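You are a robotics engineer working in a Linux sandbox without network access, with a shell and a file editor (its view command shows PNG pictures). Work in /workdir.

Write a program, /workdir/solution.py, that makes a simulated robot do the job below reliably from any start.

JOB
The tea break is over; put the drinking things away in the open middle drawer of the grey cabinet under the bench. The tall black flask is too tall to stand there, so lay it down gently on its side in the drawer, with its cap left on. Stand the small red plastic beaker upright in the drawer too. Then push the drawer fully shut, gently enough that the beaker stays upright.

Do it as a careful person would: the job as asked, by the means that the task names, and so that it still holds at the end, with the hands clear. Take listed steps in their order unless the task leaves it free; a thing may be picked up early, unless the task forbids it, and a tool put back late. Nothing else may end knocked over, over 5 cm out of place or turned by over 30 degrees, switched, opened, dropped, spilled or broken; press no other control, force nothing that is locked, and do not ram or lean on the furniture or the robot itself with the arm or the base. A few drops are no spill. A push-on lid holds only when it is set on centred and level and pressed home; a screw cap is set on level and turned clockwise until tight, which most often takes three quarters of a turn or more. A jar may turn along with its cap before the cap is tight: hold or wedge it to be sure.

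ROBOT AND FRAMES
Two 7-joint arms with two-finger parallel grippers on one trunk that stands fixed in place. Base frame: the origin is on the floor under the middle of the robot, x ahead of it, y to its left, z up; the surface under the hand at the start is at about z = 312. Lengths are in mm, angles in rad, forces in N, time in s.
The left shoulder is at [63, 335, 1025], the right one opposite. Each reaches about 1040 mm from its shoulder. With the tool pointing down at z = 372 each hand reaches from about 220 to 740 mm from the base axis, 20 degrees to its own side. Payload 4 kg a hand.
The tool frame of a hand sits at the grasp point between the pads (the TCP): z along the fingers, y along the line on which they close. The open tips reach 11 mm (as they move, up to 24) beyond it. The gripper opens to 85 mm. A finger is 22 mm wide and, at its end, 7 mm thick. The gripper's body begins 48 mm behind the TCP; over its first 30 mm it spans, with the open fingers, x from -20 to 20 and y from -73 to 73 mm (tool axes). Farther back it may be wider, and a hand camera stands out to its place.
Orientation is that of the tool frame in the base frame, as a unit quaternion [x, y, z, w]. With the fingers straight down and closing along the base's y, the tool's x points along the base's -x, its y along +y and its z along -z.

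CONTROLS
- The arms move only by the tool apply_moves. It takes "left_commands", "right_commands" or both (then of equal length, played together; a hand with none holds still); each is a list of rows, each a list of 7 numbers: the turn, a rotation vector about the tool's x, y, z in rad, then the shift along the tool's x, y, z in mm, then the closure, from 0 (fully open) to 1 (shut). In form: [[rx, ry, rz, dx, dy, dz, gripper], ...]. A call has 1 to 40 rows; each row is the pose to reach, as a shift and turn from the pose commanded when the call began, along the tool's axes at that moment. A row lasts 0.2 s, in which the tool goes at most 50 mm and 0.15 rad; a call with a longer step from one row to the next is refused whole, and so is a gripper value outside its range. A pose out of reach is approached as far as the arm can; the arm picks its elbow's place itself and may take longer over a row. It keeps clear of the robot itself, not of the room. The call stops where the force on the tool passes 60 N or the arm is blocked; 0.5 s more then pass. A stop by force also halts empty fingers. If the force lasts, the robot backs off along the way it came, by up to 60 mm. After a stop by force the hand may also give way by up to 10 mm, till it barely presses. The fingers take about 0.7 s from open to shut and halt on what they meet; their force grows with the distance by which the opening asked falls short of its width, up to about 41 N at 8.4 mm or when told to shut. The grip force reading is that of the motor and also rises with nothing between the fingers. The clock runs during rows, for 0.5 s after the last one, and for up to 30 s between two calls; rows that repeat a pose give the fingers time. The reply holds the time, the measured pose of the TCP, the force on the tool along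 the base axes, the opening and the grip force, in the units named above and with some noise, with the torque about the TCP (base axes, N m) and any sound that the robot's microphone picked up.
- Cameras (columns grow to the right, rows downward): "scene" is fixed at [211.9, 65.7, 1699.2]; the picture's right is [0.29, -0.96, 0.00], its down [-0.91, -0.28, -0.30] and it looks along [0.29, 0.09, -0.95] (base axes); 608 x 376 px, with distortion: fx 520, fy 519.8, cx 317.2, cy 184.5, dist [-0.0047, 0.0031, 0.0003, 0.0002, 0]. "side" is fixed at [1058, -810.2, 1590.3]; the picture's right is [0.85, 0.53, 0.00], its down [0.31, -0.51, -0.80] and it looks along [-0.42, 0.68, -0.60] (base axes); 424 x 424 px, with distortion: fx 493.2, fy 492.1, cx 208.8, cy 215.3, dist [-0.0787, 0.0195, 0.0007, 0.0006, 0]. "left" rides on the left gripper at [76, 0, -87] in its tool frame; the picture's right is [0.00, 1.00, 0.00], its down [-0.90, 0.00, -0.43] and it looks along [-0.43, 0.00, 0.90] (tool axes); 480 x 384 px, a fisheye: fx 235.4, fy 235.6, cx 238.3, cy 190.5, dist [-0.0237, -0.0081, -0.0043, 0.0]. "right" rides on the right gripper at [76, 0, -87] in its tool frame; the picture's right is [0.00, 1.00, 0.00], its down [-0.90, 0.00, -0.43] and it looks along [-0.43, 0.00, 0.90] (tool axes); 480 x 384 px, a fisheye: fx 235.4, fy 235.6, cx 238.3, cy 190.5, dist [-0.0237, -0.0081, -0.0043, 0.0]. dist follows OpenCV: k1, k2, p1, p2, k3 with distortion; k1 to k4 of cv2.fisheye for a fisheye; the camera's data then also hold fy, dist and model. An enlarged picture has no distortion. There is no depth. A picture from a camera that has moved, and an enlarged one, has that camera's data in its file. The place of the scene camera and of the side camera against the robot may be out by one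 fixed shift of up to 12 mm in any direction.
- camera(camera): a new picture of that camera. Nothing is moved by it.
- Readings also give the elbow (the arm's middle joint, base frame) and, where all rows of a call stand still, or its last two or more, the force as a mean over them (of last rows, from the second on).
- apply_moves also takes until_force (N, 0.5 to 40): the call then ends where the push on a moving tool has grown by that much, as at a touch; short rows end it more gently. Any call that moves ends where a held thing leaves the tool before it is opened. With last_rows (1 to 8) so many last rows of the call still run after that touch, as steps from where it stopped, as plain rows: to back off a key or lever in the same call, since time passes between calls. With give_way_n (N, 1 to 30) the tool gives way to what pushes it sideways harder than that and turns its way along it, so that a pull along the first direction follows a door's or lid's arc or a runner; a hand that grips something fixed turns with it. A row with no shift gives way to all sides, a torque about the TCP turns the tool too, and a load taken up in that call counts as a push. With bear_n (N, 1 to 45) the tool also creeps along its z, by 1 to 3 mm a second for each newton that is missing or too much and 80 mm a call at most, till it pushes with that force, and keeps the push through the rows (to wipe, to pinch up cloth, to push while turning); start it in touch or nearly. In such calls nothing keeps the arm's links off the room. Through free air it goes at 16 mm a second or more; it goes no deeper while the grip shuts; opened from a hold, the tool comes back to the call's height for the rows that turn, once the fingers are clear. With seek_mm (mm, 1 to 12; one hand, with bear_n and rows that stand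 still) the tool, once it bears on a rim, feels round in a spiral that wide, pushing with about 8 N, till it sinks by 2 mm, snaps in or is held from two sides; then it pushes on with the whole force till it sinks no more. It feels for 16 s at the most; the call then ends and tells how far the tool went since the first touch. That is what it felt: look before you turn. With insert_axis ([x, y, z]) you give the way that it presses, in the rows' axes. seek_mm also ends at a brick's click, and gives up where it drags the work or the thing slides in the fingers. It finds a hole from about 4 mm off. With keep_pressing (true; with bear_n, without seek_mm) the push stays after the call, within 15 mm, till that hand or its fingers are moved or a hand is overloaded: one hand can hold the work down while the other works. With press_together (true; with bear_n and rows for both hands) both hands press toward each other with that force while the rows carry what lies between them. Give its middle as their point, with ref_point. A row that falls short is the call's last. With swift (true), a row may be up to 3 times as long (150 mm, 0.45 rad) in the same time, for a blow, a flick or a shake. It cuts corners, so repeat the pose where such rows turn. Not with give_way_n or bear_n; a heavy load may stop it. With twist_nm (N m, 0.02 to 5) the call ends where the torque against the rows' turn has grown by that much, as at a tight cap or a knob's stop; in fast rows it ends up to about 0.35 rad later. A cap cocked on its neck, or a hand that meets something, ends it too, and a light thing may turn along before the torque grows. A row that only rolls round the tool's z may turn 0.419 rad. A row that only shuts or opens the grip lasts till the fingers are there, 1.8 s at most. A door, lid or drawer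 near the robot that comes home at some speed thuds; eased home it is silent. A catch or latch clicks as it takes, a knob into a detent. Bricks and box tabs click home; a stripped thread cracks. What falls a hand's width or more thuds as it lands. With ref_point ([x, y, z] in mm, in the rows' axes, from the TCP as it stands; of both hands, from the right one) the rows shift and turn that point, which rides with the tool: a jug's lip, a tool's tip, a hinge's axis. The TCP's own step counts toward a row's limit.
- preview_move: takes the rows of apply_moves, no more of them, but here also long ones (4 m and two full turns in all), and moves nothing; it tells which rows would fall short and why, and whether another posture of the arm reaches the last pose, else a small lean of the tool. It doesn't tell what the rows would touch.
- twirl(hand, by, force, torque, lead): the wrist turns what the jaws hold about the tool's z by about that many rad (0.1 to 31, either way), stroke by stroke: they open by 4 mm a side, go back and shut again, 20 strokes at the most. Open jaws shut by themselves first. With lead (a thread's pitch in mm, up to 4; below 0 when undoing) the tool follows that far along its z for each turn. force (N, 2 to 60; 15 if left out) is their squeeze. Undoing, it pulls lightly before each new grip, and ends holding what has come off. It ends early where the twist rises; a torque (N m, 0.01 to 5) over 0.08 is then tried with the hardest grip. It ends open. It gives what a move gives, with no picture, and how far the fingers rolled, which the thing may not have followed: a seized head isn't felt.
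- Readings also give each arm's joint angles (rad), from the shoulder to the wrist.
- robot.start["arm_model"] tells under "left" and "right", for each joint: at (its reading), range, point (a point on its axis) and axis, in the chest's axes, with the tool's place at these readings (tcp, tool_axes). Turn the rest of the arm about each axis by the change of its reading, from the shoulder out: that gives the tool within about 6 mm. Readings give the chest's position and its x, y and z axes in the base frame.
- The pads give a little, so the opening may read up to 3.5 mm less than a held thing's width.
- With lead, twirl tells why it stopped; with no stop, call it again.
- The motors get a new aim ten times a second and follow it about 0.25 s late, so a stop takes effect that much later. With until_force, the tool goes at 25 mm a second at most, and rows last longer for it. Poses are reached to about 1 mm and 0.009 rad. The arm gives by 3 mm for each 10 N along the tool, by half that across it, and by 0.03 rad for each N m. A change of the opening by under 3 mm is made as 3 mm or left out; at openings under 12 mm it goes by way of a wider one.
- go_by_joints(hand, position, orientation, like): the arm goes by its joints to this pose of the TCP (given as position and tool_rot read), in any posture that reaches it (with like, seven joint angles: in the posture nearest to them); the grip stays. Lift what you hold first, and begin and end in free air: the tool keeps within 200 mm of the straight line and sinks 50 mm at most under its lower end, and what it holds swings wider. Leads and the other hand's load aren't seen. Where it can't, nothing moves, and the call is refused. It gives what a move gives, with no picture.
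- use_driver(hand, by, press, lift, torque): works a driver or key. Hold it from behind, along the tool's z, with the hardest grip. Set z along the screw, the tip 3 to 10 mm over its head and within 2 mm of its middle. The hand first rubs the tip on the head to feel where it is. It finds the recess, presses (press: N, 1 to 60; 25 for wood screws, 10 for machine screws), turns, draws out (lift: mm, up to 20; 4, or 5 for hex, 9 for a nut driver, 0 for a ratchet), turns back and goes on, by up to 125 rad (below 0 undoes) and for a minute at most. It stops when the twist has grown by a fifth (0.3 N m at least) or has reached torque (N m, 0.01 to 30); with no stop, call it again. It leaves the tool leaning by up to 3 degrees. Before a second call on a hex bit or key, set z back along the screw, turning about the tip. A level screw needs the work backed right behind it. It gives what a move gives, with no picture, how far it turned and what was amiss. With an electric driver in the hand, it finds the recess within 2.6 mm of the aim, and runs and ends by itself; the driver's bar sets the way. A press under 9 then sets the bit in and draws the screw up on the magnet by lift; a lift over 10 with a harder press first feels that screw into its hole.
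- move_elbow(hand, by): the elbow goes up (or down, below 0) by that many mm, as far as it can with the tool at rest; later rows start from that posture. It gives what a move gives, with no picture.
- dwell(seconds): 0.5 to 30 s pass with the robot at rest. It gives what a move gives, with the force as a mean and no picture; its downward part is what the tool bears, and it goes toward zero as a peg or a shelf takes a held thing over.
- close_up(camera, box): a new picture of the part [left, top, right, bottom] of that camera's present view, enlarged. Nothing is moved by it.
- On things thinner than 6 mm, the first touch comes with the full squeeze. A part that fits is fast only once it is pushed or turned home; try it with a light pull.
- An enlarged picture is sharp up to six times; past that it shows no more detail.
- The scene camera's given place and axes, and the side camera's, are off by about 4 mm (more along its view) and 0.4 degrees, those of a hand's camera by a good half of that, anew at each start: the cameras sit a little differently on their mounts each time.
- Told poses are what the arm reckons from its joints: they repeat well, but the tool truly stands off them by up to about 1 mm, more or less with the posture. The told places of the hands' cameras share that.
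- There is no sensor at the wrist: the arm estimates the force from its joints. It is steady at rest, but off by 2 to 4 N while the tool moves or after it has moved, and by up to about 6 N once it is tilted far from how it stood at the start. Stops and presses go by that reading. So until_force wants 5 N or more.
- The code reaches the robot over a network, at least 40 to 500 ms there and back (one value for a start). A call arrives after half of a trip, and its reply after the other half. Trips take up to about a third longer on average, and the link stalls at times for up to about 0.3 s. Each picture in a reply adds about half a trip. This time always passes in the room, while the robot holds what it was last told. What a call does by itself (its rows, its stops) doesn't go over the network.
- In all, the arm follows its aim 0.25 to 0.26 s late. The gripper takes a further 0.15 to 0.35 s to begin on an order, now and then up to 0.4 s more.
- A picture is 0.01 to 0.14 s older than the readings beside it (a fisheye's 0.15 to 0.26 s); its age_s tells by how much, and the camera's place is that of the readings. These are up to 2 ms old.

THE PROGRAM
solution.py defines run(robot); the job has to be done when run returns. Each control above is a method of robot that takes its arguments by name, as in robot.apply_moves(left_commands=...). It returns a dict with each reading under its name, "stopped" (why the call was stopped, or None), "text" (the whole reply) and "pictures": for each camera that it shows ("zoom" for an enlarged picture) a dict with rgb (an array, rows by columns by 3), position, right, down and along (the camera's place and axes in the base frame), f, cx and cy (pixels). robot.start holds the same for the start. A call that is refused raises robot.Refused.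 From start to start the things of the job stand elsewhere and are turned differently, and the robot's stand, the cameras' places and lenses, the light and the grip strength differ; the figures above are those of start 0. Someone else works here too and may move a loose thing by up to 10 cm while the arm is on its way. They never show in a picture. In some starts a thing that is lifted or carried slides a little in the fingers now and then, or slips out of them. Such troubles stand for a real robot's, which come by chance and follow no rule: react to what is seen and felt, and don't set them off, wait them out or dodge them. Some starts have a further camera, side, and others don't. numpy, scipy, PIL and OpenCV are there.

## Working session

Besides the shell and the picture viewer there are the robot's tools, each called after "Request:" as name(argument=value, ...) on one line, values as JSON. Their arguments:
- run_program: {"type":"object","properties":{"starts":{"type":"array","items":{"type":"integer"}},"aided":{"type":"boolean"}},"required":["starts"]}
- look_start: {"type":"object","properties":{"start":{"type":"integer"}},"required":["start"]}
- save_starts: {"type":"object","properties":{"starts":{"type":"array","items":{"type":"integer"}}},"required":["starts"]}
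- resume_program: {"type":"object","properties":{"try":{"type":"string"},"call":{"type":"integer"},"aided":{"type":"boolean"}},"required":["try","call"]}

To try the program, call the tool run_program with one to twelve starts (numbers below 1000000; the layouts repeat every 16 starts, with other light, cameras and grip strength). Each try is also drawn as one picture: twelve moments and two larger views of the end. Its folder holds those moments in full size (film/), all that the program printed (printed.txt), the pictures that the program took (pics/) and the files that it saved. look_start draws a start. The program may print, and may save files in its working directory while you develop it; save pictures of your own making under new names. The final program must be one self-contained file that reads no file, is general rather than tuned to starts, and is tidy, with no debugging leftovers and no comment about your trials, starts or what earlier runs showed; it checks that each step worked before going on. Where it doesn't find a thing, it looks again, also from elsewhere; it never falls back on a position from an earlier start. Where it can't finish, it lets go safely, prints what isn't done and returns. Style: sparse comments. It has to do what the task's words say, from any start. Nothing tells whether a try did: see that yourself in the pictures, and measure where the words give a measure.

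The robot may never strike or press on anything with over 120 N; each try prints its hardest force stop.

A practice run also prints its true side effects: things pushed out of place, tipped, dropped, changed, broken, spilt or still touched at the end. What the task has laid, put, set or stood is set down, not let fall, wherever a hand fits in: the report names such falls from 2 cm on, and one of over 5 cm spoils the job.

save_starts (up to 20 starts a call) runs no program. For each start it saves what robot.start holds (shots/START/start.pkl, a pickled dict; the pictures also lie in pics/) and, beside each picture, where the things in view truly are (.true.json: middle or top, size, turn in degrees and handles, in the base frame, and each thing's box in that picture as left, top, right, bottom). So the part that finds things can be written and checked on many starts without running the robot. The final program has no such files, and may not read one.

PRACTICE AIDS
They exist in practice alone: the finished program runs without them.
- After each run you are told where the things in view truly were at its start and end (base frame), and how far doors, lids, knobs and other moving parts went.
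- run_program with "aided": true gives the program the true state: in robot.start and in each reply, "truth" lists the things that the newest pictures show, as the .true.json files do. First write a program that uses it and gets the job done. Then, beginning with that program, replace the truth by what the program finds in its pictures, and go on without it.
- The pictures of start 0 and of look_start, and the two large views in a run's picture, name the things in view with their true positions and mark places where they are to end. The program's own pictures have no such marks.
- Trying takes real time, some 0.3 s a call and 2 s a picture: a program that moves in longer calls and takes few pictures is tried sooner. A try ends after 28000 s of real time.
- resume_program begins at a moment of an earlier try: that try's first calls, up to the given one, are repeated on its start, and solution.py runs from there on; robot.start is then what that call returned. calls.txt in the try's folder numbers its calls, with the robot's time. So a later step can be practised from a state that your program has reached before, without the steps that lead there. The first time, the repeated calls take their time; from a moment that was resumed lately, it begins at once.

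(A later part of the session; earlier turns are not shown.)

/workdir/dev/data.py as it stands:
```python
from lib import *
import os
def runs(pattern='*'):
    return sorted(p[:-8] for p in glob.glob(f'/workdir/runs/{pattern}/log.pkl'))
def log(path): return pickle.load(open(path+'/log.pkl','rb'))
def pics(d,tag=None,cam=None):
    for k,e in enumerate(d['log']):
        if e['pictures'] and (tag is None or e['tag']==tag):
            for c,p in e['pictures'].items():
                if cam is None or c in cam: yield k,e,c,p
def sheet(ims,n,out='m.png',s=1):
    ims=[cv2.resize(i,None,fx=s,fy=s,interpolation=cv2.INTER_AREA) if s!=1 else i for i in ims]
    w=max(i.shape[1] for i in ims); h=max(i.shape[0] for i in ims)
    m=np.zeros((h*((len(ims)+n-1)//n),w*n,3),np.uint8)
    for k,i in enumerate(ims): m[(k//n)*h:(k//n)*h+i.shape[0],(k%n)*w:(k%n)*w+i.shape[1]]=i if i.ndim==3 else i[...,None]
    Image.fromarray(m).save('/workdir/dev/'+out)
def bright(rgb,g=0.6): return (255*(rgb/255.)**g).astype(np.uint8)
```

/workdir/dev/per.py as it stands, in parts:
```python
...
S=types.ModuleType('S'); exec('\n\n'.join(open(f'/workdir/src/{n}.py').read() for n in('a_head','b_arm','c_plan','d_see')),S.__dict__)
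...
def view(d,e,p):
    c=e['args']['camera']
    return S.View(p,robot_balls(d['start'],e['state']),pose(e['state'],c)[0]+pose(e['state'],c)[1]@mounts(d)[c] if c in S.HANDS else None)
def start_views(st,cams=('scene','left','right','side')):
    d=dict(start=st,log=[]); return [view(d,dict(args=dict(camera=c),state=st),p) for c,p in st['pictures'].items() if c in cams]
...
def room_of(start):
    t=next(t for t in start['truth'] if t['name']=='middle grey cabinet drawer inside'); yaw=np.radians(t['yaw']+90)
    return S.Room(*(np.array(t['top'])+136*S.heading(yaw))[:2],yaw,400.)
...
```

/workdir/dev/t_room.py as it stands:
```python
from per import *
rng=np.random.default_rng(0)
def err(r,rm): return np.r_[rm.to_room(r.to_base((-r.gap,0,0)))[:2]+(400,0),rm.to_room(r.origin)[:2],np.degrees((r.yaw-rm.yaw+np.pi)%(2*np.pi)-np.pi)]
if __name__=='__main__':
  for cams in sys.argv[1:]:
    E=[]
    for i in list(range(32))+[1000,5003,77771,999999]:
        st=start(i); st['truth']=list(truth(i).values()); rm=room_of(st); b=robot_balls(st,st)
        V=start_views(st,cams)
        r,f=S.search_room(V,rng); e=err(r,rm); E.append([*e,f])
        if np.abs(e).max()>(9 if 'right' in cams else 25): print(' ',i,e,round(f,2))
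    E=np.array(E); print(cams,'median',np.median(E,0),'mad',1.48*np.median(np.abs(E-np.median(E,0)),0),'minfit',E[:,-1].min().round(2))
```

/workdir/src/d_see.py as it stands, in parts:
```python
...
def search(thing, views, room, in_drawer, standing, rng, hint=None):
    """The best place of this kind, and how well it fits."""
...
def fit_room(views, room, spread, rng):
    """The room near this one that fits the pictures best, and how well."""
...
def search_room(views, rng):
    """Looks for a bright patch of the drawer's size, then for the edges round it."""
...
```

View /workdir/runs/009_start20/film.png

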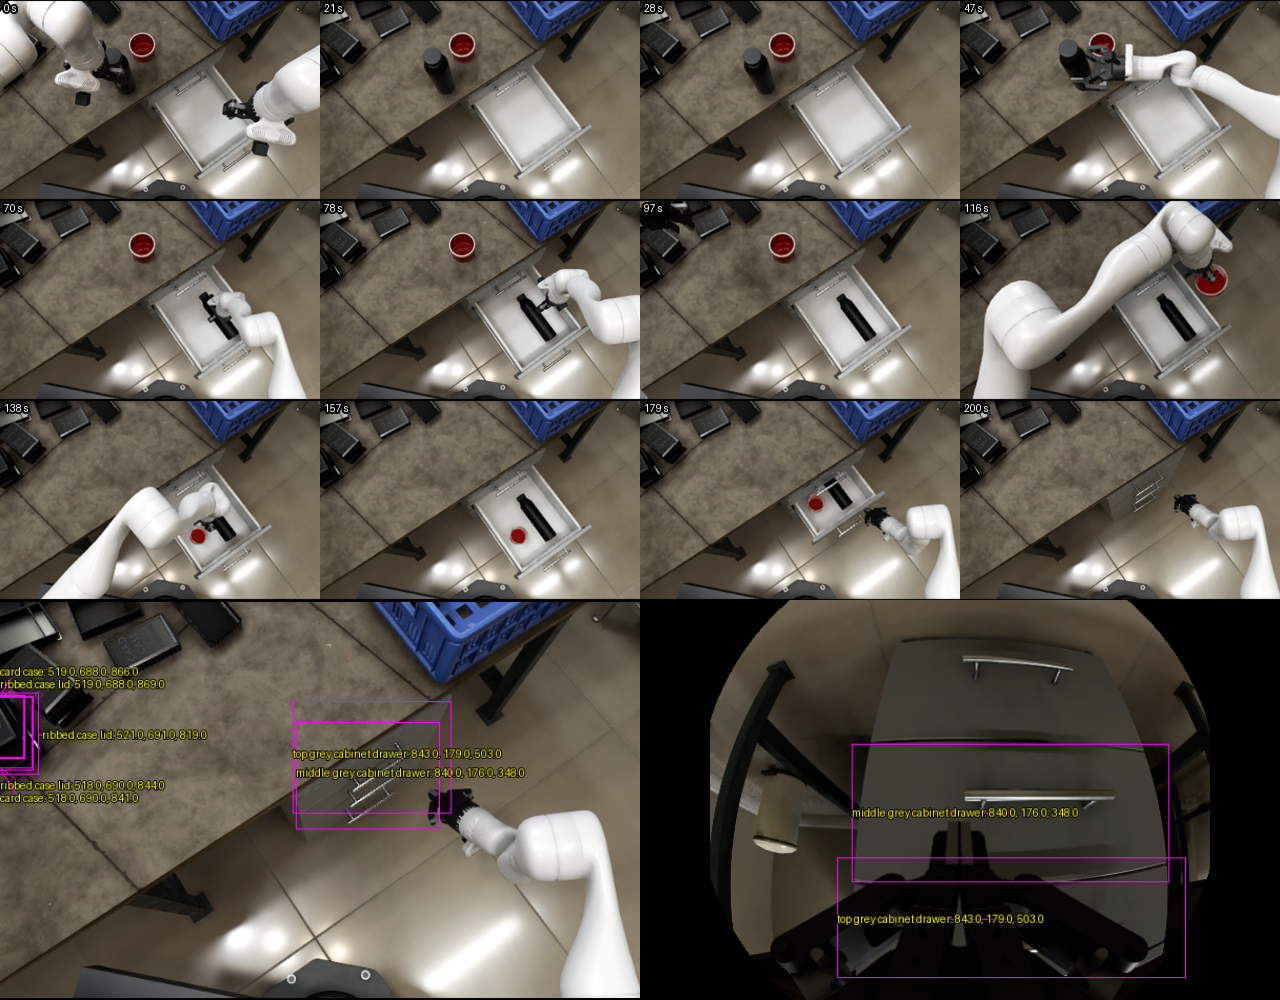

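```bash
cd /workdir; cat runs/009_start20/printed.txt; cat dev/fake.py; cat dev/lib.py; python - <<'E'
import sys; sys.path.insert(0,'dev')
from per import *
d=log('runs/009_start20')
for k,e in enumerate(d['log']):
    print(k,e['name'],e['tag'],e['state']['clock'], [a for a in e['args'] if 'commands' in a], sep=' ', end=' | ')
print(d['log'][5]['state'].keys())
E
```

```text
parked {'left': array([-0.98, -0.02,  0.29,  1.53, -0.57,  1.57,  1.12]), 'right': array([-2.04,  0.72, -1.37,  1.5 , -0.35,  1.53,  1.54])}
lifted flask right off [-1.  0.  0.] tilt 0 0 w 68.0
above flask right off [-0.  0. -0.] tilt 90 90 w 68.0
low flask right off [ 1. -1.  0.] tilt 90 90 w 68.0
   33 apply_moves 70.0 stopped in row 36 (right hand): the force on the tool changed by as much as was asked; the commanded pose now  None
down [ 0.45  0.41 -0.48]
put 90 [-0.92 16.21 -0.5 ]
lifted beaker left off [1. 0. 0.] tilt 2 1 w 4.4
above beaker left off [ 0. -1.  0.] tilt 2 0 w 4.4
low beaker left off [ 0. -2.  0.] tilt 2 0 w 4.4
   64 apply_moves 130.6 stopped in row 35 (left hand): the force on the tool changed by as much as was asked; the commanded pose now l None
down [-0.14 -0.57 -0.4 ]
put 0 [ 1.01 -0.8   0.  ]
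   90 apply_moves 192.2 None click
   91 apply_moves 196.4 stopped in row 17 (right hand): the force on the tool changed by as much as was asked; the commanded pose now  None
end [ 1.45 -0.78 -0.25]
"""Kinematic stand-in for the robot: no pictures, no contact."""
from lib import *
import importlib.util,sys,time
def load(path='/workdir/solution.py'):
    sp=importlib.util.spec_from_file_location('sol',path); S=importlib.util.module_from_spec(sp); sp.loader.exec_module(S); return S
class Fake:
    class Refused(Exception): pass
    def __init__(s,S,i):
        s.S=S; s.start=start(i); s.start['truth']=list(truth(i).values()); s.st={k:v for k,v in s.start.items() if k not in('pictures','arm_model')}
        s.arms={h:S.Arm(s.start,h) for h in S.HANDS}; s.trace=[]
    def set(s,h,q):
        p,R=s.arms[h].forward(q[None])[:2]; s.trace.append((h,q))
        s.st.update({h+'_joint angles':q.round(3).tolist(),h+'_position':p[0].round(1).tolist(),h+'_tool_rot':Rot.from_matrix(R[0]).as_quat().tolist()})
    def go_by_joints(s,hand,position,orientation,like):
        s.set(hand,np.array(like)); return dict(s.st)
    def apply_moves(s,left_commands=None,right_commands=None,**k):
        for h,rows in(('left',left_commands),('right',right_commands)):
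            if not rows: continue
            q=np.array(s.st[h+'_joint angles'])[None]; p,R=s.arms[h].forward(q)[:2]
            for r in rows:
                q,ok=s.arms[h].solve(q,p+R@np.array(r[3:6]),R@Rot.from_rotvec(r[:3]).as_matrix(),3); s.set(h,q[0])
                if not ok[0]: print('UNREACHED')
            g=rows[-1][6]; w=s.st[h+'_width']
            s.st[h+'_width']=85*(1-g) if g<1 else (68 if w>60 else 4 if w>0 else 0)
        return dict(s.st)
    def camera(s,camera): return {'stopped':None}
    def dwell(s,seconds): return dict(s.st)
if __name__=='__main__':
    S=load()
    for i in map(int,sys.argv[1:]):
        t=time.time(); print('=====',i); S.run(Fake(S,i)); print('time',time.time()-t)
import numpy as np, cv2, json, glob, pickle
from scipy.spatial.transform import Rotation as Rot
from PIL import Image
def load_pic(path):
    d=json.load(open(path[:-4]+'.json'))
    for k in ('position','right','down','along','dist'):
        if k in d: d[k]=np.array(d[k],float)
    d['rgb']=np.array(Image.open(path).convert('RGB'))
    return d
def project(pic,P):
    P=np.asarray(P,float)
    d=P-pic['position']
    x,y,z=d@pic['right'],d@pic['down'],d@pic['along']
    m=pic.get('model')
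    if m=='fisheye':
        r=np.hypot(x,y)+1e-9; th=np.arctan2(r,z); k=pic['dist']; t2=th*th
        s=th*(1+t2*(k[0]+t2*(k[1]+t2*(k[2]+t2*k[3]))))/r
        a,b=x*s,y*s
    else:
        z=np.maximum(z,1e-3); a,b=x/z,y/z
        if m=='radial':
            k1,k2,p1,p2,k3=pic['dist']; r2=a*a+b*b; g=1+r2*(k1+r2*(k2+r2*k3))
            a,b=a*g+2*p1*a*b+p2*(r2+2*a*a), b*g+p1*(r2+2*b*b)+2*p2*a*b
    return np.stack([pic['cx']+pic['f']*a,pic['cy']+pic.get('fy',pic['f'])*b],-1)
def rays(pic,uv):
    uv=np.asarray(uv,float)
    a=(uv[...,0]-pic['cx'])/pic['f']; b=(uv[...,1]-pic['cy'])/pic.get('fy',pic['f'])
    m=pic.get('model')
    if m=='fisheye':
        rd=np.hypot(a,b)+1e-9; th=rd.copy(); k=pic['dist']
        for _ in range(12):
            t2=th*th; th=np.minimum(rd/(1+t2*(k[0]+t2*(k[1]+t2*(k[2]+t2*k[3])))),1.6)
        x,y,z=a/rd*np.sin(th),b/rd*np.sin(th),np.cos(th)
    else:
        x,y=a,b
        if m=='radial':
            k1,k2,p1,p2,k3=pic['dist']
            for _ in range(8):
                r2=x*x+y*y; g=1+r2*(k1+r2*(k2+r2*k3))
                x,y=(a-2*p1*x*y-p2*(r2+2*x*x))/g,(b-p1*(r2+2*y*y)-2*p2*x*y)/g
        z=np.ones_like(x)
    d=x[...,None]*pic['right']+y[...,None]*pic['down']+z[...,None]*pic['along']
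    return d/np.linalg.norm(d,axis=-1,keepdims=True)
def truth(i):
    T={}
    for f in glob.glob(f'/workdir/shots/{i}/pics/*.true.json'):
        for t in json.load(open(f))['things']: T.setdefault(t['name'],t)
    return T
def room(i):
    T=truth(i); t=T['middle grey cabinet drawer inside']
    a=np.radians(t['yaw']+90)
    R=np.array([[np.cos(a),-np.sin(a),0],[np.sin(a),np.cos(a),0],[0,0,1]])
    return np.array([t['top'][0],t['top'][1],0.]),R
def start(i): return pickle.load(open(f'/workdir/shots/{i}/start.pkl','rb'))
def box_edges(b):
    x0,x1,y0,y1,z0,z1=b; E=[]
    for y in(y0,y1):
        for z in(z0,z1): E.append(((x0,y,z),(x1,y,z)))
    for x in(x0,x1):
        for z in(z0,z1): E.append(((x,y0,z),(x,y1,z)))
    for x in(x0,x1):
        for y in(y0,y1): E.append(((x,y,z0),(x,y,z1)))
    return E
def draw(pic,edges,o,R,s=2,col=(0,255,0),im=None,gamma=1):
    if im is None:
        im=cv2.resize((255*(pic['rgb']/255.)**gamma).astype(np.uint8),None,fx=s,fy=s,interpolation=cv2.INTER_CUBIC)
    for a,b in edges:
        P=np.linspace(a,b,30)@R.T+o
        ok=(P-pic['position'])@pic['along']>30
        if ok.sum()<2: continue
        uv=(project(pic,P[ok])+0.5)*s-0.5
        cv2.polylines(im,[np.round(np.clip(uv,-1e4,1e4)*16).astype(np.int32)],False,col,1,cv2.LINE_AA,4)
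    return im
0 apply_moves None 2.1 ['left_commands'] | 1 apply_moves None 4.3 ['right_commands'] | 2 go_by_joints None 7.8 [] | 3 go_by_joints None 11.1 [] | 4 go_by_joints None 13.7 [] | 5 go_by_joints None 16.1 [] | 6 go_by_joints None 18.5 [] | 7 go_by_joints None 20.9 [] | 8 camera parked 20.9 [] | 9 camera parked 20.9 [] | 10 camera parked 20.9 [] | 11 camera see_flask 20.9 [] | 12 apply_moves None 25.4 ['right_commands'] | 13 go_by_joints None 27.9 [] | 14 go_by_joints None 29.9 [] | 15 go_by_joints None 32.5 [] | 16 go_by_joints None 34.4 [] | 17 go_by_joints None 36.4 [] | 18 camera see_flask 36.4 [] | 19 apply_moves None 38.7 ['right_commands'] | 20 camera see_flask 38.7 [] | 21 apply_moves None 40.9 ['right_commands'] | 22 camera see_flask 40.9 [] | 23 apply_moves None 42.4 ['right_commands'] | 24 apply_moves None 44.7 ['right_commands'] | 25 apply_moves None 46.7 ['right_commands'] | 26 camera lifted_flask 46.7 [] | 27 go_by_joints None 51.3 [] | 28 go_by_joints None 54.7 [] | 29 go_by_joints None 57.4 [] | 30 camera above_flask 57.4 [] | 31 apply_moves None 61.6 ['right_commands'] | 32 camera low_flask 61.6 [] | 33 apply_moves None 70.0 ['right_commands'] | 34 camera down_flask 70.0 [] | 35 apply_moves None 72.3 ['right_commands'] | 36 apply_moves None 76.5 ['right_commands'] | 37 camera put_flask 76.5 [] | 38 camera put_flask 76.5 [] | 39 camera see_beaker 76.5 [] | 40 go_by_joints None 81.0 [] | 41 go_by_joints None 83.3 [] | 42 go_by_joints None 85.7 [] | 43 go_by_joints None 88.0 [] | 44 go_by_joints None 90.2 [] | 45 apply_moves None 92.2 ['left_commands'] | 46 go_by_joints None 94.9 [] | 47 go_by_joints None 97.4 [] | 48 go_by_joints None 99.9 [] | 49 camera see_beaker 99.9 [] | 50 apply_moves None 102.2 ['left_commands'] | 51 camera see_beaker 102.2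 [] | 52 apply_moves None 104.2 ['left_commands'] | 53 camera see_beaker 104.2 [] | 54 apply_moves None 105.7 ['left_commands'] | 55 apply_moves None 108.1 ['left_commands'] | 56 apply_moves None 110.1 ['left_commands'] | 57 camera lifted_beaker 110.1 [] | 58 go_by_joints None 113.9 [] | 59 go_by_joints None 116.1 [] | 60 go_by_joints None 118.2 [] | 61 camera above_beaker 118.2 [] | 62 apply_moves None 122.3 ['left_commands'] | 63 camera low_beaker 122.3 [] | 64 apply_moves None 130.6 ['left_commands'] | 65 camera down_beaker 130.6 [] | 66 apply_moves None 133.8 ['left_commands'] | 67 apply_moves None 138.1 ['left_commands'] | 68 camera put_beaker 138.1 [] | 69 camera put_beaker 138.1 [] | 70 go_by_joints None 144.3 [] | 71 go_by_joints None 147.4 [] | 72 go_by_joints None 149.6 [] | 73 go_by_joints None 151.8 [] | 74 apply_moves None 154.1 ['right_commands'] | 75 go_by_joints None 157.2 [] | 76 go_by_joints None 159.6 [] | 77 go_by_joints None 161.9 [] | 78 go_by_joints None 164.1 [] | 79 go_by_joints None 166.1 [] | 80 camera prepush 166.1 [] | 81 camera prepush 166.1 [] | 82 apply_moves None 168.8 ['right_commands'] | 83 apply_moves None 174.3 ['right_commands'] | 84 apply_moves None 179.3 ['right_commands'] | 85 apply_moves None 184.1 ['right_commands'] | 86 apply_moves None 186.6 ['right_commands'] | 87 apply_moves None 188.2 ['right_commands'] | 88 apply_moves None 189.6 ['right_commands'] | 89 apply_moves None 191.0 ['right_commands'] | 90 apply_moves None 192.2 ['right_commands'] | 91 apply_moves None 196.4 ['right_commands'] | 92 apply_moves None 199.2 ['right_commands'] | 93 camera shut 199.2 [] | 94 camera shut 199.2 [] | dict_keys(['stopped', 'clock', 'left_position', 'left_tool_rot', 'left_wrist_force', 'left_torque', 'left_width', 'left_finger_force', 'left_joint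 angles', 'left_elbow', 'right_position', 'right_tool_rot', 'right_wrist_force', 'right_torque', 'right_width', 'right_finger_force', 'right_joint angles', 'right_elbow', 'chest position', 'chest axes'])
```

```bash
cd /workdir/dev; cat > t_room2.py <<'E'
from t_room import *
R={}
for r in runs('00[79]*'):
    d=log(r); rm=room_of(d['start'])
    P=[view(d,e,p) for _,e,c,p in pics(d,'parked')]
    A=[view(d,e,p) for _,e,c,p in pics(d,'above_flask')]
    U=[view(d,e,p) for _,e,c,p in pics(d,'put_flask',S.HANDS)]
    V=start_views(d['start'],('scene','left','right')); W=start_views(d['start'])
    r0,f0=S.search_room(V,rng)
    res={'start':(r0,f0),'start+side':S.search_room(W,rng),'parked search':S.search_room(V+P,rng),'parked':S.fit_room(V+P,r0,6.,rng),'above':S.fit_room(V+P+A,r0,6.,rng),'put':S.fit_room(V+P+U,r0,6.,rng)}
    for k,(a,f) in res.items(): R.setdefault(k,[]).append([*err(a,rm),f])
for k,v in R.items(): v=np.array(v); print(k,'med',np.median(v,0),'max',np.abs(v).max(0),'minfit',v[:,-1].min().round(2))
E
python t_room2.py
cat > t_class.py <<'E'
from per import *
rng=np.random.default_rng(0); R={}
for r in runs('00[79]*'):
    d=log(r); rm=room_of(d['start'])
    for tag in('parked','put_beaker'):
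        V=[view(d,e,p) for _,e,c,p in pics(d,tag)]
        for T in(S.FLASK,S.BEAKER):
            row=[];t=time.time()
            for dr in(0,1):
                for st in(1,0): row.append(S.search(T,V,rm,dr,st,rng)[1])
            R.setdefault((tag,T.name),[]).append(row+[time.time()-t])
for k,v in R.items(): v=np.array(v); print(k,'bench st/ly, drawer st/ly\n min',v.min(0),'max',v.max(0))
E
python t_class.py
```

```text
start med [-1.35  2.06 -0.26  0.19 -0.13  0.5 ] max [7.55 2.66 8.17 3.13 0.42 0.56] minfit 0.41
start+side med [-1.24  2.01 -0.26  0.15 -0.14  0.51] max [7.45 2.66 8.12 3.12 0.42 0.56] minfit 0.41
parked search med [ 0.38  1.87  0.03  0.22 -0.18  0.46] max [8.52 3.05 5.56 3.01 0.45 0.5 ] minfit 0.39
parked med [ 0.34  1.85  0.03  0.23 -0.17  0.46] max [8.51 3.02 5.51 2.93 0.46 0.5 ] minfit 0.39
above med [ 0.72  2.03 -0.13  0.54 -0.24  0.42] max [7.53 3.52 5.41 2.99 0.44 0.48] minfit 0.37
put med [ 1.2   1.59  0.04  0.41 -0.14  0.48] max [3.6  3.2  6.   2.95 0.36 0.52] minfit 0.4
('parked', 'flask') bench st/ly, drawer st/ly
 min [0.52 0.24 0.02 0.04 3.78] max [0.6  0.35 0.19 0.19 6.01]
('parked', 'beaker') bench st/ly, drawer st/ly
 min [0.42 0.24 0.   0.   4.19] max [0.5  0.36 0.03 0.03 5.48]
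('put_beaker', 'flask') bench st/ly, drawer st/ly
 min [0.   0.   0.   0.   0.01] max [0.39 0.42 0.26 0.78 3.37]
('put_beaker', 'beaker') bench st/ly, drawer st/ly
 min [0.   0.   0.   0.   0.01] max [0.09 0.08 0.47 0.23 3.85]
```

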